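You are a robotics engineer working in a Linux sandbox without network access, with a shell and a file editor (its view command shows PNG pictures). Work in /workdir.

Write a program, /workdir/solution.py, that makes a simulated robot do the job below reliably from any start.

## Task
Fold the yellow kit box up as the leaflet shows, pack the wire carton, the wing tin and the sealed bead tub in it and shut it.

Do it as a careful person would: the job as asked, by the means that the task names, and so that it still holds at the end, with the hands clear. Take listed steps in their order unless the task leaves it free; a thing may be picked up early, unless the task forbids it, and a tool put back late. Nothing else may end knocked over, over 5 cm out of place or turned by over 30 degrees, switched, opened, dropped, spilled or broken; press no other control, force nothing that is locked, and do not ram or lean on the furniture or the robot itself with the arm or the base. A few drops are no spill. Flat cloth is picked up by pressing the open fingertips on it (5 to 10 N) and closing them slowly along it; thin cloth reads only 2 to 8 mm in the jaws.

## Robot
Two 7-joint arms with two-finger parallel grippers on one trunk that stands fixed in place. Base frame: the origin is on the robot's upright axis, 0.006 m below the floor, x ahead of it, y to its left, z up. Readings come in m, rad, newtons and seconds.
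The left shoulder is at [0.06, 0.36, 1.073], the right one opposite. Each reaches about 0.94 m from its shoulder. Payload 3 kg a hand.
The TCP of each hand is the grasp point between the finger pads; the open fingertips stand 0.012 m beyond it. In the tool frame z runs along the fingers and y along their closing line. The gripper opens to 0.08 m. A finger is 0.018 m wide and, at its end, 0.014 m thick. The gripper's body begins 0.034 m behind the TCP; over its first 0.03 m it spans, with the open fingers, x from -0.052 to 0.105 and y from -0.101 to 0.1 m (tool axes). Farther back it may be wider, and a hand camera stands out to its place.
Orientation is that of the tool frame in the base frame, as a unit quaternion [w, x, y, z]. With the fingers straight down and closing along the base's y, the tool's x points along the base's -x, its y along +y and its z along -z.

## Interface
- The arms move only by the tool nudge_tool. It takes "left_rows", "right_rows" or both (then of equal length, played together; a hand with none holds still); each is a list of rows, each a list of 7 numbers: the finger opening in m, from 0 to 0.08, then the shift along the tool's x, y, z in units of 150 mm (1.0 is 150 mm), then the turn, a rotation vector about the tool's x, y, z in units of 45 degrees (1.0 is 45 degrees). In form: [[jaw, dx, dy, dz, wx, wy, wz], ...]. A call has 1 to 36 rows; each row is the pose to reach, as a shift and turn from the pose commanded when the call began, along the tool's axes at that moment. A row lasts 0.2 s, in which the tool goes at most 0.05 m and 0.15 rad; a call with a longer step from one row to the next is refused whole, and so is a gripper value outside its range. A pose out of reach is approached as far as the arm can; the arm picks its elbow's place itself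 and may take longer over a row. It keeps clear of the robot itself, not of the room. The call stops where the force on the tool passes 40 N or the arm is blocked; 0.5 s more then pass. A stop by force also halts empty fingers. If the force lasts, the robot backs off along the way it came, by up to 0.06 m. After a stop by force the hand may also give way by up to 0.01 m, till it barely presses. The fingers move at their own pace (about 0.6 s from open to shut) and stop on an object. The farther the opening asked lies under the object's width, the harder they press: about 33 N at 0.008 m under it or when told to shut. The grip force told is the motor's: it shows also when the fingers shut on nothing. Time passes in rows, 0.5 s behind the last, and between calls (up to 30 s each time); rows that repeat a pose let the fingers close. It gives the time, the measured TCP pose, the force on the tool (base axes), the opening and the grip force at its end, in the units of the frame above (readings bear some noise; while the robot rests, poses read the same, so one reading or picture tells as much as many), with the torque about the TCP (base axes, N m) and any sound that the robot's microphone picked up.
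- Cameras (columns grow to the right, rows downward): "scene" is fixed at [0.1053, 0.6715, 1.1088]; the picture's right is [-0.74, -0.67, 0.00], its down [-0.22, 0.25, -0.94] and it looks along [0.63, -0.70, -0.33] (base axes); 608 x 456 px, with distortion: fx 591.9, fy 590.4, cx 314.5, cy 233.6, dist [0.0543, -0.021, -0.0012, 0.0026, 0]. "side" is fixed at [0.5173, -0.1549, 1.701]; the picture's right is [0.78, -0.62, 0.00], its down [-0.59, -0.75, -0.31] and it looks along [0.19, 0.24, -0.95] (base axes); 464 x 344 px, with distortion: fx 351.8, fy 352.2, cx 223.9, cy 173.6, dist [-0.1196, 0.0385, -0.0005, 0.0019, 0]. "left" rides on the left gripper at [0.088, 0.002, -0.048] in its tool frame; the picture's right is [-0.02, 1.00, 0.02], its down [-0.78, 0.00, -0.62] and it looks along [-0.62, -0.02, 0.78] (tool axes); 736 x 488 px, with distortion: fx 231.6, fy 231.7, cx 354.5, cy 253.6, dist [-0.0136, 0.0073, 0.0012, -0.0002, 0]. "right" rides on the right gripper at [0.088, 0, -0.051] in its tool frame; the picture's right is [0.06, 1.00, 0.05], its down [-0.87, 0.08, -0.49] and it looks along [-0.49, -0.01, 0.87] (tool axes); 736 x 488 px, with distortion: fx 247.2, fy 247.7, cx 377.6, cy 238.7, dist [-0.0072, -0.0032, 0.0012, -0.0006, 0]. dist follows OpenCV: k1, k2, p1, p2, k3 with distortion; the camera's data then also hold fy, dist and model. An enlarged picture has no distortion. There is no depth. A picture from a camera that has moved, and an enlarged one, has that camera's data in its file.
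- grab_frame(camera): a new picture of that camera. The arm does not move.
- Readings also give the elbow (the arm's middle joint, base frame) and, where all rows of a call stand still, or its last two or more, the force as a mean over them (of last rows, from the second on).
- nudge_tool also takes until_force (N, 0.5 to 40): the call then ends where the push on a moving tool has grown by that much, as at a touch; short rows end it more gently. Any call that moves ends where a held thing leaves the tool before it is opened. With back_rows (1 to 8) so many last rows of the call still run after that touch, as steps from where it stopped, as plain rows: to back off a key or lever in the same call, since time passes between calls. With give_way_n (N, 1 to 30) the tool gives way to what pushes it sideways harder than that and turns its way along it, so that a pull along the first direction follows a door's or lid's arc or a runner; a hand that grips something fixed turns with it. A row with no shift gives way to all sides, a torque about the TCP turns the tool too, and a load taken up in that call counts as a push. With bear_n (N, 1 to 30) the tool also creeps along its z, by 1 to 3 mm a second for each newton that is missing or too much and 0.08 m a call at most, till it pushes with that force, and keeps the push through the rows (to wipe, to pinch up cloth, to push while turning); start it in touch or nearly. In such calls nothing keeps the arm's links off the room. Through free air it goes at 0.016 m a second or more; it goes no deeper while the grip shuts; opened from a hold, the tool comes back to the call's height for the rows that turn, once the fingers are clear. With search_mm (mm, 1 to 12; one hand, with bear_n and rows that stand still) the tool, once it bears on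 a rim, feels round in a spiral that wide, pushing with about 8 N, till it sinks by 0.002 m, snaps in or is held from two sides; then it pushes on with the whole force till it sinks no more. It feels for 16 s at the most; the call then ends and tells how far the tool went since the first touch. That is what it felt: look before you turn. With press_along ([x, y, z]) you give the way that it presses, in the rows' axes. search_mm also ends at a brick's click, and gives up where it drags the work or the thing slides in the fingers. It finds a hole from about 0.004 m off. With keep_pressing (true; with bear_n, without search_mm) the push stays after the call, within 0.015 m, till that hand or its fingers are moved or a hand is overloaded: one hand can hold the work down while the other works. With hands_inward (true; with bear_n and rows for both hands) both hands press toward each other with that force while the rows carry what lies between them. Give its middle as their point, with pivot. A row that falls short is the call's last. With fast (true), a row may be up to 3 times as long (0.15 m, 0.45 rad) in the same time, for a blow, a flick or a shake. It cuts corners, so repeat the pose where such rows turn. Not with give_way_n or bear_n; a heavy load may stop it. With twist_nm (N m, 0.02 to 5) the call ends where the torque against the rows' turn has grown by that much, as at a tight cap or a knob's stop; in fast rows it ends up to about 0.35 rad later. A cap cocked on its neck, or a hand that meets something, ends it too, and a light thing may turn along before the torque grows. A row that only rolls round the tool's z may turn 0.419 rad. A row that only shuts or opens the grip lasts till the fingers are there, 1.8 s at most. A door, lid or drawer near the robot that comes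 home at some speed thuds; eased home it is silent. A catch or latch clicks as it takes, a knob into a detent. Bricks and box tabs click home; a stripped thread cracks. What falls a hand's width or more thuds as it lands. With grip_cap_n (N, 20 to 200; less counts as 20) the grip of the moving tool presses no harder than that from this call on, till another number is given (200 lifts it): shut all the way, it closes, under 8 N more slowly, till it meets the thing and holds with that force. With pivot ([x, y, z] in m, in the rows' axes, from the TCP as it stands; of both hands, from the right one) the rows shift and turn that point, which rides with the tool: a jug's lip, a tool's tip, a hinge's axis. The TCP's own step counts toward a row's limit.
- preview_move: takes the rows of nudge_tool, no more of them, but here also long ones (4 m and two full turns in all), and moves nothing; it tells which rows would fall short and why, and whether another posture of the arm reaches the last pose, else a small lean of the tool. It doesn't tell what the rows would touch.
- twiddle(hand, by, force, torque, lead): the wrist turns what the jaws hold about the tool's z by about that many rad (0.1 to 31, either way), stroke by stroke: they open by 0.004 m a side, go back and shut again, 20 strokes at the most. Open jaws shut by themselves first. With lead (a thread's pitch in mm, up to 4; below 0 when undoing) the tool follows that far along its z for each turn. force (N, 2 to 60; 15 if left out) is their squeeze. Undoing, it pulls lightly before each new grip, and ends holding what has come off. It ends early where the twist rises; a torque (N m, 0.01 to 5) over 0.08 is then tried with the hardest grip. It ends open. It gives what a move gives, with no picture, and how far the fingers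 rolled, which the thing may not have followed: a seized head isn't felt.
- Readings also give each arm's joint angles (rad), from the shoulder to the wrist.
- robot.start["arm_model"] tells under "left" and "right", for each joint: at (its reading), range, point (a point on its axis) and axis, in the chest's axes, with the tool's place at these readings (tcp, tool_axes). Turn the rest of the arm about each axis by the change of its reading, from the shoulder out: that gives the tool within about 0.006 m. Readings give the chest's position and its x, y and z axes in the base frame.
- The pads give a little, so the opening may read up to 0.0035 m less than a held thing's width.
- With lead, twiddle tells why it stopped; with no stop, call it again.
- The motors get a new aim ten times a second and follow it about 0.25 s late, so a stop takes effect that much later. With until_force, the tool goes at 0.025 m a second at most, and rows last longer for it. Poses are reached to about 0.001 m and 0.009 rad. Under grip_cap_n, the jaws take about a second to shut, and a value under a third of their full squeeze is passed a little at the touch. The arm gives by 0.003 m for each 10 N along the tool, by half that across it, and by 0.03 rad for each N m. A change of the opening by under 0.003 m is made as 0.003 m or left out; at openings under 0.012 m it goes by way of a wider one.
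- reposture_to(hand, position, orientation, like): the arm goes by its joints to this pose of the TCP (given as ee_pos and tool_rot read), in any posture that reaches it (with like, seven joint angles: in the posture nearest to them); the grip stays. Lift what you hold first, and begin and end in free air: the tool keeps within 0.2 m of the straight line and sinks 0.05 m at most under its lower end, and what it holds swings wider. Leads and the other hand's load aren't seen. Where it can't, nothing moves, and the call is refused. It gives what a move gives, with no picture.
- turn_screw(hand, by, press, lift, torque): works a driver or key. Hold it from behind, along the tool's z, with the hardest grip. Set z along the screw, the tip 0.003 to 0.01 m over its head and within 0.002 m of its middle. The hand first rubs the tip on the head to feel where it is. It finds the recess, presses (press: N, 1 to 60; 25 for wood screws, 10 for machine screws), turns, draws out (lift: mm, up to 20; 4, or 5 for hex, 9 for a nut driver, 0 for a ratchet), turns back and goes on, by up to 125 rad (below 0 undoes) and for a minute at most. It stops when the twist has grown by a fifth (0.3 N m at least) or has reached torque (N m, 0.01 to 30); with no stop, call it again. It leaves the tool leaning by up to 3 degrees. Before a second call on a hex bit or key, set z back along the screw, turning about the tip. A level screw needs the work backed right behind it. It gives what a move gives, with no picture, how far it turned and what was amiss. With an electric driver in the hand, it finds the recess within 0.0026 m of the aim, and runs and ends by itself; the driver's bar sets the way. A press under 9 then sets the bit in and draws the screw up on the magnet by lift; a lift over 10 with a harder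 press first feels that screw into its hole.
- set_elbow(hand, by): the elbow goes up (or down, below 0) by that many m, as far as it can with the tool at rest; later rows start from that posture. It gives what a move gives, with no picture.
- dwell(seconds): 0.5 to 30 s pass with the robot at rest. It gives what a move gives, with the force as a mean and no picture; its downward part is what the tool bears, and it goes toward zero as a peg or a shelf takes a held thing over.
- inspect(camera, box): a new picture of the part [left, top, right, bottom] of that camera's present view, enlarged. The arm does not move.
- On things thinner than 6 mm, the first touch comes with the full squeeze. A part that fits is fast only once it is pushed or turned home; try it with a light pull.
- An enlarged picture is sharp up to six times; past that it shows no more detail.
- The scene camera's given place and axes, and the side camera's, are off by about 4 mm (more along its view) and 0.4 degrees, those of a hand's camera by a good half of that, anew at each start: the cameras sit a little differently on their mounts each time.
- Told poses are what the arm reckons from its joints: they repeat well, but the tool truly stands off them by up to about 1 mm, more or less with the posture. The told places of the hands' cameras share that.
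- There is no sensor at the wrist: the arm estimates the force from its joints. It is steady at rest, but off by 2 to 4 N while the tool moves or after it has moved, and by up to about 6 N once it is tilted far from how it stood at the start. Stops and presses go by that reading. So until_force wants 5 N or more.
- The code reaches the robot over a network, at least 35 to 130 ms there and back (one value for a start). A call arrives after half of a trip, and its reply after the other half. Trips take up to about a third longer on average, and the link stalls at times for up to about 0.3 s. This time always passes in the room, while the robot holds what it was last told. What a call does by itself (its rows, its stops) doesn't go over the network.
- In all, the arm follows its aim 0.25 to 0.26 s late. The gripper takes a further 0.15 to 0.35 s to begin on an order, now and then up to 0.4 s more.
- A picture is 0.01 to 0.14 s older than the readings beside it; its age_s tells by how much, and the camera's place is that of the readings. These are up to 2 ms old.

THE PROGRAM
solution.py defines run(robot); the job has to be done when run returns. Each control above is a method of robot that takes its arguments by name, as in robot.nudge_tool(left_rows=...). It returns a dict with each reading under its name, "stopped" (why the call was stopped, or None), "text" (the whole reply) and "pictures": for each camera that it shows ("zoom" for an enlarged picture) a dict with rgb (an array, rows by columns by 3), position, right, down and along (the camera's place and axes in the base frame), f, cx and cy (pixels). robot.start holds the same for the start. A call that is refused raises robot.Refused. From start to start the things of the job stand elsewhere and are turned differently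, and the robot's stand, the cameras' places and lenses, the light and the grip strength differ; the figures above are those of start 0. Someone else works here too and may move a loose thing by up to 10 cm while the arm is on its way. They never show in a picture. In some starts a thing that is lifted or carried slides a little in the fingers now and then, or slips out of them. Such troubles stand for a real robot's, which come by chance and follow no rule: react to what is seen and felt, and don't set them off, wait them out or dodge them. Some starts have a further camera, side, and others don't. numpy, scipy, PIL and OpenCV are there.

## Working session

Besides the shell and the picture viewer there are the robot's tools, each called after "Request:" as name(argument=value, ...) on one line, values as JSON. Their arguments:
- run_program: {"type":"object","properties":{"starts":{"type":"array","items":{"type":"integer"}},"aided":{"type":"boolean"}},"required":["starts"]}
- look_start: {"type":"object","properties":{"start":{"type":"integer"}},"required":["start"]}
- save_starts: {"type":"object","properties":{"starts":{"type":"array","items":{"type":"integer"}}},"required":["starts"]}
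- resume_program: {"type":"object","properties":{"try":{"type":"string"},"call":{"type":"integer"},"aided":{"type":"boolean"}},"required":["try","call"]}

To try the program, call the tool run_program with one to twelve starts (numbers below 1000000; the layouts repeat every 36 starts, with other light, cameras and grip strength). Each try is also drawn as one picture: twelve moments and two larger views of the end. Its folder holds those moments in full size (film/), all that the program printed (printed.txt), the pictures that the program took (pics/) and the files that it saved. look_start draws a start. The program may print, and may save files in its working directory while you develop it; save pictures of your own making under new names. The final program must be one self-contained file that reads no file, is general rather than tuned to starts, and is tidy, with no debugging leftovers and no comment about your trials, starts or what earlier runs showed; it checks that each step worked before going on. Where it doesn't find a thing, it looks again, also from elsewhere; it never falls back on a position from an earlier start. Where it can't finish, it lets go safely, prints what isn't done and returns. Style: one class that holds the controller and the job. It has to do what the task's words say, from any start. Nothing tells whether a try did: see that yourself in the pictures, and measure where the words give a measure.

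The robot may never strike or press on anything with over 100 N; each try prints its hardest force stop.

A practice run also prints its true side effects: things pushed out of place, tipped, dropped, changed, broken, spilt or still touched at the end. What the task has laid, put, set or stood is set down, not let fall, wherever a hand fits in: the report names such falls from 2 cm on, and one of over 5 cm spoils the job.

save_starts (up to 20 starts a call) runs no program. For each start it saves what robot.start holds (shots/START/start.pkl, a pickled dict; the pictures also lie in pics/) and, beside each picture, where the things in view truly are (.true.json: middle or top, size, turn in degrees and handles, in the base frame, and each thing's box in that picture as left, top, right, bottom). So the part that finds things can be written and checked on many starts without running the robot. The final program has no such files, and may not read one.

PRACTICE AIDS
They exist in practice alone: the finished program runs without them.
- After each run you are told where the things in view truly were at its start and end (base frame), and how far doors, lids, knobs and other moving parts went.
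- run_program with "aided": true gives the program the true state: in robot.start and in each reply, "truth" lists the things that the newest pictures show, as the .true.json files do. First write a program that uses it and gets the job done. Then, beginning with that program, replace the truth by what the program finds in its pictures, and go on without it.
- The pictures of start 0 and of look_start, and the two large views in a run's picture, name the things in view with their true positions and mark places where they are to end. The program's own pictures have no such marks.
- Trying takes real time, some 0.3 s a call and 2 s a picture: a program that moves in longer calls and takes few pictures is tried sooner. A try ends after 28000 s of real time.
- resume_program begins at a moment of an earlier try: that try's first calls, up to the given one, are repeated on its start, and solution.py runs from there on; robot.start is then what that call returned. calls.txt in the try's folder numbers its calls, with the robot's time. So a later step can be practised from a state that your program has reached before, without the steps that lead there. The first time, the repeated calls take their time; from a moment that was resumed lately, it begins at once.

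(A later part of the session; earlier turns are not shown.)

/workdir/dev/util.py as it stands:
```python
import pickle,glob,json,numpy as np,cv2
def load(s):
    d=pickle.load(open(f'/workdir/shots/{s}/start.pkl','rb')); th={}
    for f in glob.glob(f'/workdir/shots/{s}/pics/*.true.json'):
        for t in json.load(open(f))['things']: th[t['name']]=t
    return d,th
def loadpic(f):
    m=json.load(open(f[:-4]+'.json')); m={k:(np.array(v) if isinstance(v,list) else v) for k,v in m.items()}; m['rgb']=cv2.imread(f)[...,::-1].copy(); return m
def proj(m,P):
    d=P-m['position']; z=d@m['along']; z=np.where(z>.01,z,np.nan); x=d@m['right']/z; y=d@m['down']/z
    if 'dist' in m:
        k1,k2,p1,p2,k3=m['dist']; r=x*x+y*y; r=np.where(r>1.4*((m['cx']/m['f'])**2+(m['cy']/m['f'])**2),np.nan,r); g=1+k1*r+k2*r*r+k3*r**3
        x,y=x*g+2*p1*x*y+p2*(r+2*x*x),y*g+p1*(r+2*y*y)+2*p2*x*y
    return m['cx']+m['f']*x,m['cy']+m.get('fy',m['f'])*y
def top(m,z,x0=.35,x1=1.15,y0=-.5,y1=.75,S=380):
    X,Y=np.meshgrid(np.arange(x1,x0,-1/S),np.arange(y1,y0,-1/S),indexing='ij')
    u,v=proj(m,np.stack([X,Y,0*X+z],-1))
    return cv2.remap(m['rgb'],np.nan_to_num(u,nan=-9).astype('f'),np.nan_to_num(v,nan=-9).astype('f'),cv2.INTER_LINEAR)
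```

```bash
cd /workdir && cat dev/probe.py dev/B dev/L dev/F dev/ed.py; cat dev/mock.py
```

```text
import sys, pickle, base64, traceback, time
NAMES = {'left side': 'left', 'right side': 'right', 'front wall': 'front', 'wall top': 'top', 'inner wall': 'inner',
         'back wall': 'back', 'lid flap': 'flap', 'left lid wing': 'left wing', 'right lid wing': 'right wing'}
SHORT = lambda n: ''.join(w[0] for w in n.split()) if ' ' in n else n[:2]
KEEP = 'pose', 'mount', 'box', 'edge', 'edge_yaw', 'things', 'packed', 'clicks', 'clutter', 'tint'
def log(*a, f='log.txt'):
    with open(f, 'a') as o: print(*a, file=o)
class Done(Exception): pass
class Probe(BoxPacker):
    def __init__(s, robot):
        s.n = 0; s.true = {}; s.items = {}; s.shots = []; s.told = {}
        if STATE: robot.start.setdefault('arm_model', STATE['model'])
        super().__init__(robot); s.take(robot.start)
    def take(s, r):
        for t in r.get('truth') or []:
            n = t['name']
            if n == 'yellow kit box': s.true.update(x=1e3*t['centre'][0], y=1e3*t['centre'][1], z=1e3*t['foot_top_z'][0], yaw=t['yaw'], tilt=t['tilt'])
            elif 'now' in t: s.true[NAMES.get(n[15:], n[15:])] = t['now']
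            else: s.items[n] = t
    def changes(s):
        out = [f'{SHORT(k)}={v:.0f}' for k, v in s.true.items() if abs(v - s.told.get(k, 0)) > 2.5]
        s.told.update({k: v for k, v in s.true.items() if abs(v - s.told.get(k, 0)) > 2.5}); return ' '.join(out)
    def call(s, c, **k):
        f = sys._getframe(1); chain = []
        while f.f_code.co_name not in ('attempt', 'work', 'run'): chain.append(f'{f.f_code.co_name}:{f.f_lineno}'); f = f.f_back
        chain = [x for x in chain if not x.startswith(('<', 'go_together', 'logged'))][::-1]
        s.n += 1
        try: r = super().call(c, **k)
        except Setback as e: log(s.n, *chain[:2], e); raise
        s.take(r); hs = [h for h in HANDS if h + '_rows' in k or k.get('hand') == h]
        extra = [l[:130] for l in r['text'].split('\n') if 'heard' in l or 'reach' in l]
        line = f"{s.n} {chain[0]} {chain[1].split(':')[0] if chain[1:] else ''} " + ' '.join(
            f"{h[0]} F{norm(r[h + '_contact_force']):.0f} o{1e3*r[h + '_opening']:.1f}" + (f" e{norm(s.measured(h)[0] - s.pose[h].p):.0f}" if c == 'nudge_tool' else '') for h in hs)
        line += ' ' + (r['stopped'] or '')[:110] + ' '.join(extra)
        log(line, s.changes(), f='full.txt')
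        log(s.n, *[(h, np.round(r[h + '_joint angles'], 2).tolist(), np.round(s.measured(h)[0]).tolist(), r[h + '_contact_force']) for h in hs], f='q.txt')
        if r['stopped'] or extra or any(norm(r[h + '_contact_force']) > 25 for h in hs): log(' !', line)
        return r
    def picture(s, hand):
        p = super().picture(hand); s.shots.append({k: v for k, v in p.items() if k != 'rgb'} | {'png': cv2.imencode('.png', p['rgb'])[1]}); return p
    def state(s): return {k: [tuple(s.pose[h]) for h in HANDS] if k == 'pose' else v for k, v in vars(s).items() if k in KEEP} | {'model': s.robot.start['arm_model']}
    def record(s, kind, before, args):
        pickle.dump(dict(before=before, args=args, shots=s.shots, true=dict(s.true), items=dict(s.items), after=s.state()), open(f'{kind}_{s.n:03d}.pkl', 'wb'))
    def look(s, *free, **k):
        s.shots = []; before = pickle.loads(pickle.dumps(s.state())); t = time.process_time()
        try: return super().look(*free, **k)
        finally:
            s.record('look', before, (free, k)); T = s.true
            if T:
                log(f" {s.n} look {s.box['x']:.0f},{s.box['y']:.0f},{s.box['yaw']:.0f} err", *[f"{wrap(s.box[a] - T[a]):.1f}" for a in ('x', 'y', 'yaw', 'z')[:4 if 'z' in free or k else 3]],
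                    *[f"{SHORT(p)}={s.box[p]:.0f}/{T[p]:.0f}" for p in PANELS if p in T and (p in free or abs(s.box[p] - T[p]) > 12)])
                if USE_TRUTH: s.box.update({a: T[a] for a in ('x', 'y', 'yaw', *free) if a in T and a != 'z'})
            else: log(f" {s.n} look {s.box['x']:.0f},{s.box['y']:.0f},{s.box['yaw']:.0f}", *[f"{SHORT(p)}={s.box[p]:.0f}" for p in free])
    def spot_things(s, picture, *a):
        found = super().spot_things(picture, *a); s.shots = s.shots[-1:]; s.record('spot', s.state(), a); out = []
        for t, (p, turn, size) in found.items():
            o = s.items.get(t) or s.items.get('sealed ' + t)
            out.append(f"{t[5:]} {np.round(p[:2] - 1e3*vec(*o['centre'][:2]), 1)} {wrap(turn - o['yaw'], 0, 90):.0f} {np.round(np.sort(size) - 1e3*np.sort(o['size'][:2]))}" if o else f'{t[5:]} {p[:2].round()}')
        log(f' {s.n} spot', *out); return found
    def survey(s):
        if STATE:
            vars(s).update({k: STATE[k] for k in KEEP if k in STATE}); s.pose = {h: Pose(*p) for h, p in zip(HANDS, STATE['pose'])}; s.n = STATE['n']
        else:
            super().survey(); log(f' edge {s.edge:.0f} {s.edge_yaw:.1f} mount {s.mount[LEFT].round(1)} lane {s.bench(0, s.lane())[:2].round()}')
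    def attempt(s, name, act, *a):
        if STATE and STATE.get('name') not in (None, name): return
        if STATE: STATE['name'] = None
        pickle.dump(s.state() | {'n': s.n, 'name': name}, open(f'state_{s.n}.pkl', 'wb'))
        if STOP and STOP in name: raise Done
        log(f"== {s.n} t={s.reading['time']:.0f} {name}")
        def logged():
            try: act()
            except Setback as e: log(' SETBACK', s.n, [f'{f.name}:{f.lineno}' for f in traceback.extract_tb(e.__traceback__)[1:] if f.name != '<lambda>'][:2], str(e)[:100]); raise
        super().attempt(name, logged, *a)
def run(robot):
    p = Probe(robot)
    try: p.work()
    except Done: pass
    except Exception: log(traceback.format_exc()[-900:])
    log('END', p.n, f"t={p.reading['time']:.0f}")
    for c in ('scene', 'side'):
        if c in robot.start['pictures'] or STATE: p.take(robot.grab_frame(camera=c))
    p.told = {}; log(' ', p.changes())
#!/usr/bin/env python3
"""B [truth] [stop=NAME] [state=RUN:N]"""
import sys,glob,base64
o=dict(a.split('=') if '=' in a else (a,1) for a in sys.argv[1:])
src=open('/workdir/dev/sol.py').read()+open('/workdir/dev/probe.py').read()
st='None'
if 'state' in o:
    r,n=o['state'].split(':'); st='pickle.loads(base64.b64decode(%r))'%base64.b64encode(open(glob.glob(f'/workdir/runs/{r}/state_{n}.pkl')[0],'rb').read())
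open('/workdir/solution.py','w').write(src+f"USE_TRUTH = {'truth' in o}\nSTOP = {o.get('stop')!r}\nSTATE = {st}\n"+(open('/workdir/dev/extra.py').read() if 'extra' in o else ''))
#!/bin/bash
# L run [from call] [to call]
for d in /workdir/runs/$1; do echo "# $(basename $d)"; awk -v a=${2:-0} -v b=${3:-99999} '{for(i=1;i<=2;i++) if($i ~ /^[0-9]+$/){n=$i+0;break}} n>=a&&n<=b' $d/log.txt | sed -E 's/stopped in row [0-9]+ \([a-z]+ hand\): //; s/the force on the tool //; s/; the commanded.*//; s/\(the readings.*//; s/logged:[0-9]+ //; s/changed by as much as was asked/touch/; s/approached as far as the arm can//; s/\(1 is at the shoulder\)//' | cut -c1-170; done
#!/bin/bash
awk -v a=$2 -v b=$3 '$1>=a&&$1<=b' /workdir/runs/$1/${4:-full}.txt | sed -E 's/stopped in row ([0-9]+) \([a-z]+ hand\): /row \1 /; s/the force on the tool //; s/; the commanded.*//; s/\(the readings.*//; s/logged:[0-9]+ //' | cut -c1-150
import re
P='/workdir/dev/sol.py'
def sub(*pairs):
    s=open(P).read()
    for a,b in zip(pairs[::2],pairs[1::2]):
        assert s.count(a)==1,(s.count(a),a); s=s.replace(a,b)
    open(P,'w').write(s)
def put(name,text):
    """replace a whole def"""
    s=open(P).read(); m=re.search(r'^( *)def %s\('%name,s,re.M); ind=len(m[1])
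    e=re.compile(r'\n\n+(?= {0,%d}\S)|\Z'%ind).search(s,m.end())
    open(P,'w').write(s[:m.start()]+text.strip('\n')+s[e.start():] if text else s[:m.start()]+s[e.end():])
import re,os,sys,pickle,glob,json; sys.path.insert(0,'/workdir/dev')
import kin
from sol import *
from util import load
L=pickle.load(open('/workdir/dev/lay.pkl','rb'))
class Rob:
    Refused=KeyError
    def __init__(s): s.start=load(16)[0]
class M(BoxPacker):
    def setup(s,n):
        l=L[n]; b=l['th']['yellow kit box']; s.edge=l['U']-5; s.edge_yaw=l['a']; s.box.update(x=b['centre'][0]*1e3,y=b['centre'][1]*1e3,z=l['z'],yaw=b['yaw'])
        for t,k in zip(THINGS,('wire carton','wing tin','sealed bead tub')):
            o=l['th'][k]; s.things[t]=(vec(*(1e3*vec(*o['centre'][:2])),l['z']),o['yaw'],1e3*vec(*o['size'][:2]))
        s.q={h:vec(*s.reading[h+'_joint angles']) for h in HANDS}; s.bad={}; s.cur=''; s.t=0; s.obs={str(t['centre']):t for f in glob.glob(f'/workdir/shots/{n}/pics/*.true.json') for t in json.load(open(f))['things'] if 'kit box' not in t['name']}.values()
    def survey(s): pass
    def flag(s,k,v):
        f=sys._getframe(1)
        while f.f_code.co_name in('go','go_together','call','chk','move','grip','jaws','release','crease','<lambda>'): f=f.f_back
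        k=f'{f.f_code.co_name}:{k}'; s.bad[k]=max(s.bad.get(k,-1e9),round(float(v)))
    def chk(s,h,pose):
        a=kin.ARM[h]; q,e=a.ik(s.q[h],pose.p,pose.R)
        if abs(q-s.q[h])[4]>.5: s.flag(h[0]+'spin',10*abs(q-s.q[h])[4])
        if abs(q[5])<.08: s.flag(h[0]+'sing',-100*abs(q[5]))
        s.q[h]=q
        if e>4e-3: s.flag(h[0]+'FAIL',e*300)
        o=s.overreach(h,pose)
        if o>6: s.flag(h[0]+'far',o)
        m=np.minimum(q-a.lo,a.hi-q)
        if m.min()<.1: s.flag(h[0]+'lim%d'%(m.argmin()+1),10-m.min()*100)
        if abs(q[2])>1.2: s.flag(h[0]+'q3',abs(q[2])*10)
        X=pose.p+kin.SKIN@pose.R.T
        if X[:,2].min()<s.box['z']+75:
            for o in s.obs:
                if o['name'].replace('sealed ','') in (*s.packed,s.cur): continue
                g=norm(np.maximum(abs((X-1e3*vec(*o['centre']))@rz(o['yaw']))-500*vec(*o['size']),0),axis=1).min()
                if g<10: s.flag(h[0]+o['name'][-4:],-g)
        w=a.fk(q)[2][5]
        if w[0]<215 and abs(w[1])<250: s.flag(h[0]+'near',290-w[0])
    def call(s,c,**k):
        if c=='reposture_to':
            h=k['hand']; s.q[h]=vec(*k['like']); w,x,y,z=k['orientation']; s.old[h]=Pose(1e3*vec(*k['position']),Rotation.from_quat([x,y,z,w]).as_matrix(),0); s.chk(h,s.old[h]); s.t+=3
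        if c=='dwell': s.t+=k['seconds']
        if c=='nudge_tool':
            base=dict(s.old); hs=[h for h in HANDS if h+'_rows' in k]; s.t+=.8+.2*len(k[hs[0]+'_rows'])
            for i in range(len(k[hs[0]+'_rows'])):
                for h in hs:
                    r=vec(*k[h+'_rows'][i]); p,R,_=base[h]; s.old[h]=Pose(p+R@r[1:4]*150,R@Rotation.from_rotvec(r[4:]*np.pi/4).as_matrix(),0); s.chk(h,s.old[h])
                if norm(s.old[LEFT].p-s.old[RIGHT].p)<330 and i%2==0:
                    g=kin.clear(s.old[LEFT][:2],s.old[RIGHT][:2])
                    if g<8: s.flag('gap',-g)
        return dict(stopped=None,text='')
    def go_together(s,p,step=30,**k):
        return super().go_together(p,step,**k)
    def in_bench(s,pose):
        d=super().in_bench(pose)
        if d>0: s.flag('BENCH',d)
        return 0
    def check_grip(s,*a): pass
    def opening(s,h): return 45
    def spot_things(s,*a): return s.things
    def picture(s,h): return dict(tint=(0,0),rgb=np.full((100,100,3),100),eye=vec(650,0,3000),right=[1,0,0],down=[0,-1,0],along=[0,0,-1],f=50,cx=50,cy=50)
    def look(s,*f,**k):
        middle=s.at(0,40); camera=np.clip(wrap(s.box['yaw'],25,180),*CAM)
        for turn in(0,180): s.picture_over(LEFT,middle+(280 if s.box['back']>20 else 210)*UP,camera+turn)
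    def drag_to_edge(s):
        places=[s.on_bench(p) for p,_,_ in s.things.values()]
        goal=s.bench(39,max(v+np.sqrt(max(0,280**2-(u-39)**2)) for u,v in places)); y=wrap(s.box['yaw'],0,180)
        s.box['yaw']+=np.clip(y,min(bearing(goal-vec(170,360,0))+35,32),35)-y; s.box['x'],s.box['y'],_=goal-rz(s.box['yaw'])@(0,51,0)
    def find_clutter(s): s.clutter=20+max(s.on_bench(1e3*vec(*o['centre']))[1] for o in s.obs if 'round' in o['name'])
    def find_things(s,*a): pass
    def choose_grip(s,t,p):
        r=super().choose_grip(t,p); s.picks+=' %s%.0f'%(r[0][0],np.degrees(np.arccos(min(1,-r[1].R[2,2])))); return r
    def lock_front(s): super().lock_front(); s.clicks=2
    def attempt(s,name,act,p,d): s.cur=name[9:]; act(); s.look()
import sol; sol.bare_bench=lambda v:v.seen
CAM=(-15,65)
def one(n):
    m=M(Rob()); m.setup(n); m.old=dict(m.pose); m.picks=''; m.work()
    return f"[{n}] "+' '.join(f'{k}={v}' for k,v in m.bad.items() if re.search(os.environ.get('G',''),k))
if __name__=='__main__':
    from multiprocessing import Pool
    for r in Pool(2).map(one,[int(a) for a in sys.argv[1:]] or range(20)): print(r.replace('raise_','').replace('fold_',''),end=' ')
```

```bash
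cd /workdir && dev/L '055*'
```

```text
# 055_start0
 6 look 710,132,30 err -0.5 1.5 0.0 -1.1
 ! 10 survey:983 survey l F2 o0.0 e25 touch
 17 look 710,134,30 err -1.0 3.0 0.0
 28 spot tin [-0.7  2.7] 1 [-2. -2.] tub [0.4 3.2] -39 [0. 0.]
 31 spot carton [1. 3.] -0 [-1. -0.] tin [-0.   1.7] 1 [ 1. -3.] tub [0.5 3.5] 6 [-0. -0.]
 edge 548 -5.5 mount [-0.5  4.9  0. ] lane [561. 104.]
== 31 t=63 raise the left side
 43 look 664,165,28 err -0.5 1.0 -0.4
 54 look 644,178,30 err -1.0 1.5 -0.6
 71 look 645,176,30 err 0.0 1.0 0.2 le=72/71 ri=-2/1
== 71 t=152 raise the right side
 88 look 545,105,-96 err 0.8 0.8 -0.5 le=72/71
 107 look 545,106,-96 err 1.3 0.3 -0.5 le=72/70 ri=70/70
== 107 t=235 fold the left ears in
 140 look 557,105,-100 err 1.3 0.3 0.1 le=72/71 lbe=97/93 lfe=0/1 ri=70/69
 173 look 571,103,-105 err 0.8 0.3 0.3 le=72/71 lbe=96/93 lfe=0/0 ri=70/70
 189 look 546,105,-96 err 0.8 -0.2 -0.5 le=72/71
 222 look 558,104,-100 err 1.3 -0.2 0.3 le=72/71 lbe=97/93 lfe=0/1 ri=70/70
END 227 t=505
  x=557 y=104 z=746 ya=-100 lbe=93 le=71 ri=70
# 055_start15
 7 look 710,190,10 err 1.0 1.5 0.2 -3.5
 ! 11 survey:983 survey l F3 o0.0 e27 touch
 18 look 710,190,10 err -0.5 0.5 0.2
 29 spot carton [ 1.  -0.4] 1 [-1. -0.] tin [-0.8 -1.2] -1 [-2. -1.]
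 32 spot carton [-0.1  0.6] -0 [-1. -1.] tin [-0.8 -2.1] 0 [ 2. -1.] tub [-2.8  2.7] 22 [1. 1.]
 edge 549 4.4 mount [-2.7  1.   0. ] lane [542. 115.]
== 32 t=64 raise the left side
 44 look 656,200,19 err 0.0 0.5 0.2
 55 look 604,197,16 err -0.5 0.0 -0.4
 66 look 592,194,19 err 0.0 1.0 -0.2
 83 look 593,194,19 err 0.0 1.0 -0.2 le=70/71 ri=-2/1
== 83 t=172 raise the right side
 99 look 526,113,-86 err 0.3 -0.6 0.4 le=70/71
 118 look 528,113,-86 err 1.8 -0.6 0.2 le=70/70 ri=70/70
== 118 t=249 fold the left ears in
 151 look 539,112,-90 err 0.8 -0.6 0.0 le=70/71 lbe=97/94 lfe=-2/0 ri=70/69
 184 look 569,109,-95 err 17.8 -2.6 -0.2 le=70/71 lbe=104/94 lfe=5/1 ri=70/70
 ! 188 fold_ears:619 bring l F38 o40.6 e20 
 ! 189 fold_ears:619 bring l F39 o27.6 e21 
 SETBACK 189 ['fold_ears:619', 'bring:574'] the left hand has no proper grip: its jaws are 27.6 mm apart
 201 look 549,100,-96 err 0.8 -1.1 0.0 le=69/71 lbe=98/95 lfe=-2/1 ri=70/69
END 207 t=448
  x=548 y=101 z=734 ya=-96 lbe=95 le=71 ri=69
# 055_start16
 7 look 682,76,-1 err 0.0 0.5 -0.2 0.6
 ! 11 survey:983 survey l F3 o0.0 e22 touch
 18 look 682,76,-1 err 0.0 0.5 -0.2
 29 spot carton [0.9 0.1] 0 [-1.  1.] tin [-0.5 -0.3] -0 [2. 1.] tub [-4.   1.8] 44 [-3. -1.]
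 edge 506 2.6 mount [ 0.2 -1.   0. ] lane [506.  18.]
== 29 t=60 raise the left side
 41 look 630,88,9 err -0.5 0.5 -0.4
 52 look 551,92,3 err 0.0 0.5 -0.2
 69 look 552,92,3 err -0.5 0.5 -0.2 le=68/71 ri=3/1
== 69 t=148 raise the right side
 85 look 492,16,-87 err 0.9 -0.2 0.0 le=68/71
 104 look 492,17,-87 err 0.4 -0.2 0.0 le=68/70 ri=68/71
== 104 t=226 fold the left ears in
 137 look 503,16,-91 err 0.4 -0.7 0.0 le=68/71 lbe=94/94 lfe=0/1 ri=67/69
 153 look 491,16,-87 err 0.9 -1.2 -0.2 le=68/71
 186 look 502,16,-91 err 0.9 -0.2 -0.2 le=68/71 lbe=94/94 lfe=0/0 ri=67/69
 219 look 526,13,-96 err 11.9 -2.2 -0.4 le=70/71 lbe=104/94 lfe=5/1 ri=68/70
END 224 t=492
  x=514 y=15 z=739 ya=-96 ti=5 lbe=94 le=71 ri=70
# 055_start6
 7 look 680,297,-2 err 0.5 1.0 0.0 -4.4
 ! 11 survey:983 survey l F4 o0.0 e27 touch
 18 look 680,296,-2 err 0.5 0.5 0.0
 29 spot tin [1.5 0.6] 1 [ 1. -1.] tub [2.7 2. ] -21 [-1.  0.]
 32 spot carton [-0.9  2. ] 0 [1. 1.] tin [0.5 0.3] 1 [-0.  3.] tub [0.5 3.7] -21 [1. 1.]
 edge 516 6.6 mount [-2.5  0.8  0. ] lane [493. 223.]
== 32 t=64 raise the left side
 44 look 627,288,8 err 1.0 0.5 0.6
 55 look 578,280,18 err -0.5 1.5 -0.4
 66 look 536,271,28 err -1.5 1.0 -0.4
 83 look 537,268,27 err -1.0 0.0 0.0 le=76/71 ri=3/1
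== 83 t=173 raise the right side
 99 look 479,222,-83 err -0.2 1.1 -0.2 le=76/71
 118 look 479,223,-83 err 0.8 0.6 -0.0 le=74/71 ri=72/70
== 118 t=252 fold the left ears in
 151 look 490,223,-87 err 0.3 0.1 -0.0 le=74/71 lbe=94/94 lfe=0/1 ri=72/69
 167 look 478,221,-83 err 0.3 0.1 -0.2 le=74/72
 200 look 490,222,-87 err 0.3 -0.4 0.8 le=73/71 lbe=96/94 lfe=0/1 ri=72/70
 ! 218 fold_ears:631 go l F3 o0.0 e23 the arm was blocked (arm near the other arm)
 SETBACK 218 ['fold_ears:631', 'go:279'] the arm was blocked (arm near the other arm)
 232 look 521,220,-92 err 17.8 -1.4 -0.0 le=73/71 lbe=107/94 lfe=2/-0 ri=74/70
END 237 t=511
  x=503 y=221 z=743 ya=-92 ti=6 lbe=94 le=71 ri=70
# 055_start8
 6 look 690,187,166 err -0.5 -1.0 -0.2 1.2
 ! 10 survey:983 survey l F1 o0.0 e22 touch
 17 look 691,186,166 err -1.0 -1.5 -0.2
 28 spot carton [-0.7  0.6] -2 [1. 1.] tin [-1.6  0.1] 0 [ 1. -0.] tub [0.8 0.1] -35 [1. 1.]
 edge 575 1.9 mount [-1.3  1.1  0. ] lane [575.  21.]
== 28 t=57 raise the right side
 40 look 622,181,171 err -1.0 -2.0 0.4
 51 look 574,174,176 err -0.5 -2.5 0.2
 ! 55 raise_side:604 drag_to_edge l F4 o9.2 e34 passed its limit at 83 N 
 SETBACK 55 ['raise_side:604', 'drag_to_edge:554'] passed its limit at 83 N 
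 66 look 582,171,180 err -0.5 -2.0 -0.2 le=3/0 ri=8/0
 77 look 608,166,185 err -0.5 -2.0 -0.2
 94 look 608,168,185 err 0.0 -1.5 0.0 le=3/1 ri=68/71
== 94 t=192 raise the left side
 111 look 558,21,-88 err -0.5 -0.2 -0.1 ri=67/71
 128 look 559,21,-88 err 1.0 0.3 -0.1 le=70/70 ri=66/70
== 128 t=267 fold the left ears in
 161 look 571,21,-93 err 1.0 -0.7 0.5 le=68/70 lbe=94/94 lfe=2/1 ri=66/69
 194 look 598,18,-98 err 14.0 -2.7 0.3 le=68/70 lbe=106/94 lfe=5/1 ri=68/70
 210 look 548,19,-88 err 1.5 -0.2 0.1 le=68/71 lbe=106/92
 226 look 560,19,-88 err 1.5 -0.7 -0.1 le=68/71 lbe=106/92
 259 look 572,18,-93 err 0.5 -1.7 0.3 le=67/70 lbe=96/94 lfe=0/1 ri=68/69
END 264 t=561
  x=571 y=20 z=745 ya=-93 ri=69 le=70 lbe=94
```

```bash
cd /workdir && dev/F 055_start16 104 137; dev/F 054_start16 100 175; ls runs/055_start16 runs/055_start16/film
```

```text
104 look:965 look   
105 fold_ears:620 park l F2 o79.9  
106 fold_ears:621 hold r F1 o39.8 e0  
107 fold_ears:621 hold r F1 o39.8  
108 fold_ears:621 hold r F1 o39.8 e1  
109 fold_ears:621 hold r F1 o39.8 e0  
110 fold_ears:621 hold r F1 o2.7 e0  z=743 ri=80
111 fold_ears:625 go r F1 o2.7 e1  ri=70
112 fold_ears:630 move l F1 o0.0 e0  
113 fold_ears:630 move l F1 o0.0  
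114 fold_ears:630 move l F3 o0.0 e1  
115 fold_ears:631 go l F3 o0.0 e1  lbe=111 le=76
116 fold_ears:632 go l F3 o0.0 e0  lbe=157 le=63
117 fold_ears:633 wait   
118 fold_ears:634 go l F1 o0.0 e1  lbe=94
119 fold_ears:630 move l F1 o0.0 e0  
120 fold_ears:630 move l F1 o0.0  
121 fold_ears:630 move l F2 o0.0 e0  
122 fold_ears:631 go l F2 o0.0 e1  x=503 z=733 ya=-91 ti=11 le=71
123 fold_ears:632 go l F2 o0.0 e1  
124 fold_ears:633 wait   
125 fold_ears:634 go l F2 o0.0 e1  
126 fold_ears:636 park l F3 o0.0 e0  
127 fold_ears:636 park l F1 o0.0  
128 fold_ears:637 release r F2 o29.9 e0  z=745 ti=0
129 fold_ears:637 release r F2 o29.9 e1  
130 look:965 look r F2 o29.9 e0  
131 look:965 look r F1 o29.9  
132 look:965 look l F2 o0.0  
133 look:965 look l F1 o79.9 e0  
134 look:965 look   
135 look:965 look l F1 o79.9  
136 look:965 look l F1 o79.9 e0  
137 look:965 look   
100 look:938 look   
101 fold_ears l F1 o79.9  
102 fold_ears r F2 o39.8 e1  
103 fold_ears r F3 o39.8  
104 fold_ears r F2 o39.8 e0  
105 fold_ears r F2 o39.8 e0  
106 fold_ears r F2 o2.7 e0  z=742 ri=80
107 fold_ears r F2 o2.7 e1  ri=70
108 fold_ears l F1 o0.0 e1  
109 fold_ears l F2 o0.0  
110 fold_ears l F1 o0.0 e2  
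111 fold_ears l F4 o0.0 e0  lbe=114 le=75
112 fold_ears l F3 o0.0 e1  lbe=159 le=63
113 fold_ears   
114 fold_ears l F1 o0.0 e1  lbe=95
115 fold_ears l F2 o0.0 e1  
116 fold_ears l F2 o0.0  
117 fold_ears l F1 o0.0 e1  
118 fold_ears l F1 o0.0 e0  x=507 z=728 ya=-93 ti=16 le=88 lfe=92
119 fold_ears l F7 o0.0 e2  le=83 lfe=136
120 fold_ears   
121 fold_ears l F2 o0.0 e0  le=71 lfe=80
122 fold_ears l F2 o0.0 e0  
123 fold_ears l F2 o0.0  
124 fold_ears r F1 o29.9 e1  z=745 ti=0
125 fold_ears r F1 o29.9 e1  
126 look:938 look r F1 o29.9 e1  
127 look:938 look r F1 o29.9  
128 look:938 look l F1 o0.0  
129 look:938 look l F1 o79.9 e0  
130 look:938 look   
131 look:938 look l F1 o79.9  
132 look:938 look l F1 o79.9 e1  
133 look:938 look   
134 fold_ears l F1 o40.1 e1  
135 fold_ears l F2 o40.1  
136 fold_ears l F1 o40.1 e1  
137 fold_ears l F1 o40.1 e0  
138 fold_ears l F5 o2.7 e1  le=80
139 fold_ears l F3 o2.7 e1  le=88
140 fold_ears l F1 o2.7 e1  x=491 ya=-87
141 fold_ears l F1 o29.9 e1  le=71
142 fold_ears l F2 o29.9 e1  
143 fold_ears l F1 o29.9 e0  
144 fold_ears l F2 o29.9  
145 fold_ears l F2 o79.9 e0  
146 fold_ears   
147 fold_ears l F1 o79.9  
148 fold_ears l F1 o79.9 e0  
149 fold_ears   
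150 fold_ears l F1 o40.1 e0  
151 fold_ears l F2 o40.1  
152 fold_ears l F1 o40.1 e0  
153 fold_ears l F1 o40.1 e1  
154 fold_ears l F2 o2.7 e0  le=80
155 fold_ears l F3 o2.7 e1  le=88
156 fold_ears r F1 o0.0 e0  
157 fold_ears r F2 o0.0  
158 fold_ears r F1 o0.0 e0  
159 fold_ears r F5 o0.0 e1  ri=135
160 fold_ears   
161 fold_ears r F1 o0.0 e1  ri=80
162 fold_ears l F5 o2.7 e1  le=70
163 fold_ears r F2 o0.0 e1  
164 fold_ears r F2 o0.0  
165 fold_ears r F3 o0.0 e1  
166 fold_ears r F2 o0.0 e1  ri=85 rbe=115
167 fold_ears r F1 o0.0 e1  ri=75 rbe=160
168 fold_ears   
169 fold_ears r F2 o0.0 e1  rbe=96
170 fold_ears r F1 o0.0 e1  
171 fold_ears r F1 o0.0  
172 fold_ears r F1 o0.0 e1  
173 fold_ears r F2 o0.0 e0  x=504 y=19 z=732 ya=-82 ti=12 ri=92 rfe=96
174 fold_ears r F7 o0.0 e3  rfe=146
175 fold_ears   
runs/055_start16:
calls.txt
film
film.png
full.txt
log.txt
look_007.pkl
look_018.pkl
look_041.pkl
look_052.pkl
look_069.pkl
look_085.pkl
look_104.pkl
look_137.pkl
look_153.pkl
look_186.pkl
look_219.pkl
pics
printed.txt
q.txt
solution.py
spot_029.pkl
state_104.pkl
state_29.pkl
state_69.pkl

runs/055_start16/film:
00_0s.png
01_29s.png
02_50s.png
03_75s.png
04_102s.png
05_141s.png
06_166s.png
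07_225s.png
08_296s.png
09_365s.png
10_439s.png
11_492s.png
```

```bash
cd /workdir && dev/F 055_start8 50 60; dev/F 055_start8 50 60 q; cat dev/job.py | sed -n 1,144p
```

```text
50 raise_side:604 drag_to_edge l F1 o79.5 e1  
51 raise_side:604 drag_to_edge   
52 raise_side:604 drag_to_edge l F1 o0.0 e0  
53 raise_side:604 drag_to_edge l F1 o0.0  
54 raise_side:604 drag_to_edge l F3 o0.0 e1  
55 raise_side:604 drag_to_edge l F4 o9.2 e34 row 10 passed its limit at 83 N 
56 let_go:367 release r F1 o79.9 e0  
57 let_go:367 release r F3 o79.9 e0  
58 let_go:367 release l F3 o36.0 e0  
59 let_go:367 release l F2 o36.0 e2  
60 let_go:370 park l F2 o36.0  
50 ('left', [0.4, 0.28, -0.03, 2.02, 0.01, 0.84, 0.22], [616.0, 142.0, 955.0], [0.0, -0.5, 1.1])
51
52 ('left', [0.4, 0.28, -0.03, 2.02, 0.01, 0.84, 0.22], [616.0, 142.0, 955.0], [-0.1, -0.5, 1.2])
53 ('left', [0.65, 0.56, 0.0, 2.01, 0.0, 0.57, -0.22], [539.0, -5.0, 810.0], [-0.8, -0.9, 0.2])
54 ('left', [0.65, 0.65, 0.0, 1.99, -0.0, 0.5, -0.22], [540.0, -5.0, 772.0], [-0.8, -2.2, 1.6])
55 ('left', [0.61, 0.76, 0.0, 1.82, -0.0, 0.57, -0.25], [584.0, -11.0, 761.0], [-2.2, -0.2, 2.9])
56 ('right', [0.29, -0.17, -0.02, 2.47, -0.01, 0.84, -0.76], [500.0, -237.0, 996.0], [-0.2, -0.4, -0.6])
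57 ('right', [0.29, -0.25, -0.01, 2.4, -0.01, 0.99, -0.76], [500.0, -237.0, 1051.0], [0.4, -2.5, -1.3])
58 ('left', [0.61, 0.76, 0.0, 1.82, -0.0, 0.57, -0.25], [584.0, -11.0, 761.0], [-2.3, 0.3, 1.6])
59 ('left', [0.61, 0.64, 0.01, 1.85, -0.01, 0.65, -0.25], [583.0, -11.0, 815.0], [-1.5, -0.7, 0.3])
60 ('left', [-0.09, -0.21, -0.04, 2.52, -0.01, 0.83, -1.17], [500.0, 417.0, 996.0], [-0.1, -1.4, 1.0])
ITEMS=('wire carton','wing tin','sealed bead tub')
class Steps(Core):
    def T(s,u,v): return s.edge+Rz(s.edge_yaw)[:2,:2]@A(u,v)
    def uv(s,p): return Rz(-s.edge_yaw)[:2,:2]@(p[:2]-s.edge)
    def items(s): return [s.uv(1000*A(s.truth[n]['centre'])) for n in ITEMS if n in s.truth]
    def drag(s,h,com,yaw):
        for i in range(10):
            d=com-s.at(0,51)[:2]; a=wrap(yaw-s.yaw)
            if np.linalg.norm(d)<10 and abs(a)<6: return
            ex=Rz(s.yaw)[:2,0]; rho2=190.**2; r=A(-61,132)
            k=np.linalg.solve([rho2/(rho2+r*r),-r/(rho2+r*r)],[d@ex,np.radians(a)])
            n=int(np.argmax(abs(k)))
            if k[0]*k[1]<0 and abs(k).min()>12 and k[n]*(d@ex)<.5*abs(k[n])*min(abs(k[n]),80): n=1-n
            d=(d+(k[n]-d@ex)*ex)/.9; d*=min(1,90/np.linalg.norm(d)); log('drag',n,k,d)
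            c0=s.at(0,51+r[n])[:2]-d*.3
            P=lambda u,z:(A(*(c0+u*d),s.table+z+12),aim(130),0)
            s.fly(h,P(0,12),35); s.go({h:[P(0,7),P(0,4.5),P(0,2.5),P(0,.5),P(0,.5),P(1,.5),P(1,.5),P(1,20)]},step=15,quiet=True); s.locate(None)
    def wall(s,g,a,y,cam,dg=0,r=35,j=0,hinge=76.5,dz=0):
        return s.pose((g*(hinge+r*cos(a)),y,1.5+r*sin(a)+dz),Ry(g*(90-a))@aim(cam,dg,cam),j,(0,0,0))
    def grip(s,h,j,n=1):
        s.go({h:[(*s.cmd[h],j)]*n},quiet=j>0)
    def carry(s,h,stops):
        p,R=s.cmd[h]; p=Rz(-s.yaw)@(p-s.at(0,0)); R=Rz(-s.yaw)@R; path=[]
        for com,yaw in stops:
            c0,y0=s.at(0,51)[:2],s.yaw; n=int(abs(yaw-y0)/5)+1
            for u in np.arange(1,n+1)/n:
                s.yaw=y0+u*(yaw-y0); s.c=c0+u*(com-c0)-51*Rz(s.yaw)[:2,1]; path.append(s.pose(p+2*UP,R,None,(0,0,0)))
        s.go({h:path+[s.pose(p,R,None,(0,0,0))]},step=15)
    def leave(s,h,j=30,back=45):
        s.grip(h,j); p,R=s.cmd[h]; s.go({h:[(p-back*R[:,2],R,j)]},quiet=True)
    def sides(s):
        s.park('right'); it=s.items()
        vr=max(v+np.sqrt(max(0,280**2-(u-55)**2)) for u,v in it); vF=max(max(v for u,v in it)+185,s.uv(A(500,20))[1])
        com=s.T(55,vr); al=np.degrees(np.arctan2(com[1]-360,com[0]-170))
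        s.drag('left',com,np.clip(s.yaw,min(al+35,32),35)); s.locate()
        s.fly('left',s.wall(-1,15,42,90,r=68,j=40,dz=-8)); s.go({'left':[s.wall(-1,15,42,90,j=40)]}); s.grip('left',0)
        s.go({'left':[s.wall(-1,a,42,90) for a in np.linspace(15,121,16)]}); s.ang('scene'); s.wait(15)
        s.go({'left':[s.wall(-1,a,42,90) for a in np.linspace(121,78,7)]})
        s.carry('left',[(com,s.edge_yaw-90),(s.T(51,vF),s.edge_yaw-90)]); s.leave('left'); s.park('left'); s.locate()
        W=lambda a,**k:s.wall(1,a,k.pop('y',-50),-90,22,**k)
        s.fly('right',W(5,r=70,j=30,y=-64,dz=-3)); s.go({'right':[W(5,j=30)]}); s.grip('right',0)
        s.go({'right':[W(a) for a in np.linspace(5,119,17)]}); s.ang('scene'); s.wait(15)
        s.go({'right':[W(a) for a in np.linspace(119,75,7)]}); s.leave('right'); s.locate()
    def hold(s,h,a,y=0):
        g=-SIDE[h]; s.move(h,s.wall(g,a,y,90,r=75,j=36)); s.go({h:[s.wall(g,a,y,90,j=36,r=30)]},quiet=True); s.grip(h,0)
    def tip(s,h,a,y=0,j=0): s.go({h:[s.wall(-SIDE[h],a,y,90,r=30,j=j)]},turn=.1)
    def ears(s):
        for g,h in((-1,'left'),(1,'right')):
            o=OTHER[h]; s.hold(o,70)
            if g>0:
                s.tip(o,88)
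                Q=lambda a,r=37:s.pose((g*(76.5+r*cos(a)+1.5*sin(a)),45,1.5+r*sin(a)-1.5*cos(a)),Ry(g*33)@aim(90-90*g),0,(-9,0,12))
                s.move(h,Q(42,48)); s.go({h:[Q(a,r) for a,r in((55,42),(70,39),(85,36),(100,34),(112,34),(124,35),(131,36),(137,37))]},step=9); s.ang(h); s.wait(15)
                s.go({h:[Q(a) for a in(120,100,80,60)]},quiet=True); s.ang(); s.tip(o,70)
            for f in(1,-1):
                P=lambda u,v,z=16:s.pose((g*(77.5-u),f*(68.5+v),z),Ry(g*10)@Rx(-f*18)@aim(90-90*g),0)
                (s.move if f>0>g else s.fly)(h,P(-22,50,65),150 if f>0>g else 80); s.go({h:[P(-22,50),P(12,48),P(26,32),P(34,15),P(38,0)]},step=12); s.ang()
                s.go({h:[P(32,-13),P(22-3*f,-22)]},step=8); s.ang(); s.wait(10)
                s.go({h:[P(38,0),P(38,32),P(38,32,62),P(-22,32,65)]},quiet=True); s.ang()
            if g<0: s.leave(o); s.park(o); s.locate()
    def panel(s,az,hinge,a,y,cam,dg=0,r=35,j=0,dz=0,up=0):
        H=A(0,71.7,1.5)
        return s.pose(H+Rx(up)@(Rz(az)@A(hinge+r*cos(a),y,1.5+r*sin(a)+dz)-H),Rx(up)@Rz(az)@Ry(90-a)@aim(cam,dg,cam),j,(0,0,0))
    def raise_front(s):
        h='right'; s.grip('left',30); s.tip('left',70,45,30); s.grip('left',0); s.tip('left',87,45)
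        W=lambda a,y=60,r=76,**k:s.panel(-90,71.7,a,y,-90,-80,r,**k)
        s.move(h,W(0,105,88,j=30)); s.go({h:[W(0,j=30)]}); s.grip(h,0); s.q()
        s.go({h:[W(a) for a in np.linspace(0,99,15)]}); s.ang('scene'); s.wait(8)
        s.go({h:[W(a) for a in np.linspace(99,58,7)]}); s.leave(h); s.ang(); s.park(h)
        s.carry('left',[(s.T(95,s.uv(s.c)[1]+45),s.edge_yaw-40)]); s.locate()
    def front(s):
        h,g='right',1
        def P(y,z,l,j=36,x=50): return s.pose((g*x,y-14-j/2,z),Ry(g*l)@aim(90+90*g),j)
        s.move(h,P(-140,76,25)); s.go({h:[P(-110,82,25),P(-85,87,25),P(-69,88,25)]},step=12); s.ang('scene'); s.q()
        s.go({h:[P(-69+33*sin(a),52+33*cos(a)+4,25) for a in range(20,51,10)]},step=8); s.ang('scene')
        s.go({h:[P(-69+33*sin(a),52+33*cos(a)+4,25) for a in range(60,91,10)]+[P(-27,54,25)]},step=8); s.ang('scene'); s.q()
        s.go({h:[P(-27,42,25)]},step=5); s.ang('scene')
        s.leave('left'); s.park('left'); s.ang('scene')
        s.go({h:[P(-27,35,0,x=42),P(-26,20,0,x=42)]},step=5); s.ang('scene')
        for j,z in((27,18),(18,16),(0,16)): s.go({h:[P(-60+max(j,10)+(j-max(j,10))/2,z,0,j,x=42)]},step=5); s.ang(h)
        s.wait(1); s.ang(h); s.leave(h,40,60); s.locate()
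        P=lambda z:s.pose((0,-68,z),aim(180),0); s.go({h:[P(70),P(55)]},quiet=True)
        for z in(48,45,42): s.go({h:[P(z)]},step=2); s.ang()
        s.go({h:[P(70)]},quiet=True); s.ang()
    def back(s):
        h='right'; P=lambda z,j:s.pose((-77,-36,z),aim(-90,20,-90),j); v=s.uv(s.c)[1]+45
        s.fly(h,P(65,30)); s.go({h:[P(22,30)]},quiet=True); s.grip(h,0)
        s.carry(h,[(s.T(35,v),s.edge_yaw+25)]); s.locate()
        h='left'; W=lambda b,a=0,r=28,**k:s.panel(90,249.7,a,-3,90,0,r,up=b,**k)
        s.move(h,W(0,4,65,j=30,dz=-4)); s.go({h:[W(0,4,j=30,dz=-2)]},quiet=True); s.grip(h,0)
        s.go({h:[W(b) for b in np.linspace(2,94,16)]}); s.ang('scene'); s.wait(10)
        s.go({h:[W(b) for b in np.linspace(94,25,12)]+[W(25,a) for a in np.linspace(0,96,14)]}); s.ang('scene')
        s.go({h:[W(25+27*u,96-46*u) for u in np.linspace(0,1,8)]}); s.ang(); s.leave(h,50); s.park(h); s.ang('scene')
        h='right'; s.carry(h,[(s.T(55,v-20),s.edge_yaw+90)]); s.leave(h); s.park(h); s.locate()
    def wings(s):
        W=lambda h,a,r,j=0,dz=0:s.panel(90-90*SIDE[h],72,a,195*SIDE[h],90*SIDE[h],0,r,j,dz,54)
        for h in HANDS: s.move(h,W(h,0,75,70),190); s.q(h)
        s.go({h:[W(h,0,28,70)] for h in HANDS},quiet=True); s.go({h:[W(h,0,28)] for h in HANDS}); s.ang('scene')
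        for h in HANDS:
            s.go({h:[W(h,a,28) for a in np.linspace(0,104,15)]}); s.ang(); s.q(h); s.wait(3)
            s.go({h:[W(h,a,28) for a in np.linspace(104,58,7)]},quiet=True); s.grip(h,30)
            s.go({h:[W(h,a,65,30) for a in np.linspace(58,0,5)]+[W(h,0,40,30,8)]},quiet=True); s.ang()
            s.go({h:[W(h,0,0,30,8),W(h,0,-4,30,11),W(h,0,-16,30,11)]},step=6); s.ang()
            s.go({h:[W(h,0,-16,22,8)]}); s.go({h:[W(h,0,-20,15,5)]}); s.ang(); s.go({h:[W(h,0,-29,15,6)]},step=4); s.ang('scene')
        s.wait(15); s.go({h:[W(h,0,-17,15,6)] for h in HANDS},step=4); s.ang()
        for r,j,dz in((-17,28,11),(-17,70,12),(50,70,12)): s.go({h:[W(h,0,r,j,dz)] for h in HANDS},step=12); s.ang()
        for h in HANDS: s.park(h)
        s.locate()
    def pack(s):
        h='right'
        for name,spot,cam in(('wire carton',(-36,-12),180),('sealed bead tub',(36,-12),180),('wing tin',(0,35),-90)):
            t=s.truth[name]; c=1000*A(t['centre'][:2]); n=90 if 'carton' in name else 180; goal=s.yaw+cam%360
            a=goal if 'tub' in name else goal-45+(t['yaw']-goal+45+n/2)%n-n/2; w=1000*max(t['size'][:2]); log(name,t['size'],a)
            P=lambda z,j:(A(*c,s.table+z+12),aim(a),j); Q=lambda z,j:s.pose((*spot,z),aim(cam),j)
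            s.move(h,P(40,80)); s.go({h:[P(6,80)]},step=10); s.go({h:[P(6,0)]},grip_cap_n=20)
            s.go({h:[P(60,0),Q(60,0),Q(14,0),Q(9.5,0)]},step=15); s.go({h:[Q(9.5,w+7)]}); s.go({h:[Q(70,w+7)]},step=12,grip_cap_n=200); s.locate()
        s.park(h)
    def lidpt(s,b,l,r,n):
        a=b+l; return A(71.7+45*cos(b)+r*cos(a)+n*sin(a),1.5+45*sin(b)+r*sin(a)-n*cos(a))
    def shut(s):
        h='right'; P=lambda z:s.pose((-68,-35,z),Ry(-70)@aim(0),0,(-9,0,12))
        s.move(h,P(58)); s.go({h:[P(46)]},step=5,quiet=True); s.go({h:[P(35)]},step=2); s.ang()
        h='left'
        P=lambda b,l,x=45,r=95:s.pose((x,*s.lidpt(b,l,r,1.5+9*abs(cos(b+l))+18*abs(sin(b+l)))),Ry(80)@aim(180),0)
        s.move(h,P(35,0,110)); s.go({h:[P(35,0)]+[P(a,0) for a in range(40,91,5)]},step=15); s.ang()
        s.go({h:[P(90,l) for l in range(0,51,5)]},step=9); s.ang('right')
        p,R=s.cmd['right']; s.go({'right':[(p+10*UP,R,0),(p+10*UP-50*R[:,2],R,0)]},quiet=True); s.ang()
        s.go({h:[P(90,l,r=95-(l-50)/2) for l in(55,60,64)]},step=4); s.park('right'); s.locate()
        s.tuck()
    def tuck(s):
        h='right'
        def V(l,f,dy=0,dz=0):
            a=90+l+f; B=s.lidpt(90,l,133,0)+21*A(cos(a),sin(a))+1.5*A(sin(a),-cos(a))
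            lean=np.degrees(np.arcsin((21*sin(f)-1.5*cos(f)+1.5)/38))-(90-l)
            return s.pose((0,B[0]+dy,B[1]+dz),Rx(lean)@Ry(-18)@aim(180),38,(8,-19,12))
        s.move(h,V(66,50,0,25),200); s.go({h:[V(66,50)]},step=5); s.ang('left')
        p,R=s.cmd['left']; s.go({'left':[(p+12*UP,R,0),(p+12*UP-70*R[:,2],R,0)]},quiet=True); s.ang(); s.park('left')
        Q=lambda y:s.pose((0,y,38),Rx(-18)@aim(90),0,(-9,0,12))
        s.move('left',Q(170),110); s.go({'left':[Q(95)]}); s.go({'left':[Q(73)]},step=5); s.ang('scene')
        s.go({h:[V(66,f) for f in range(50,106,5)]},step=4); s.ang('scene')
        s.go({h:[V(l,105) for l in range(66,78)]},step=4); s.ang('scene')
        s.go({h:[V(77,105,-20,1)]},step=4); s.ang()
        for z in(-8,-16,-20,-23): s.go({h:[V(77,105,-20,z)]},step=2); s.ang()
        s.wait(15); s.go({h:[V(77,105,-20,30)]},step=4); s.ang('scene'); s.go({'left':[Q(100)]},step=4); s.ang(); s.park(h); s.park('left'); s.wait(30); s.locate()
```

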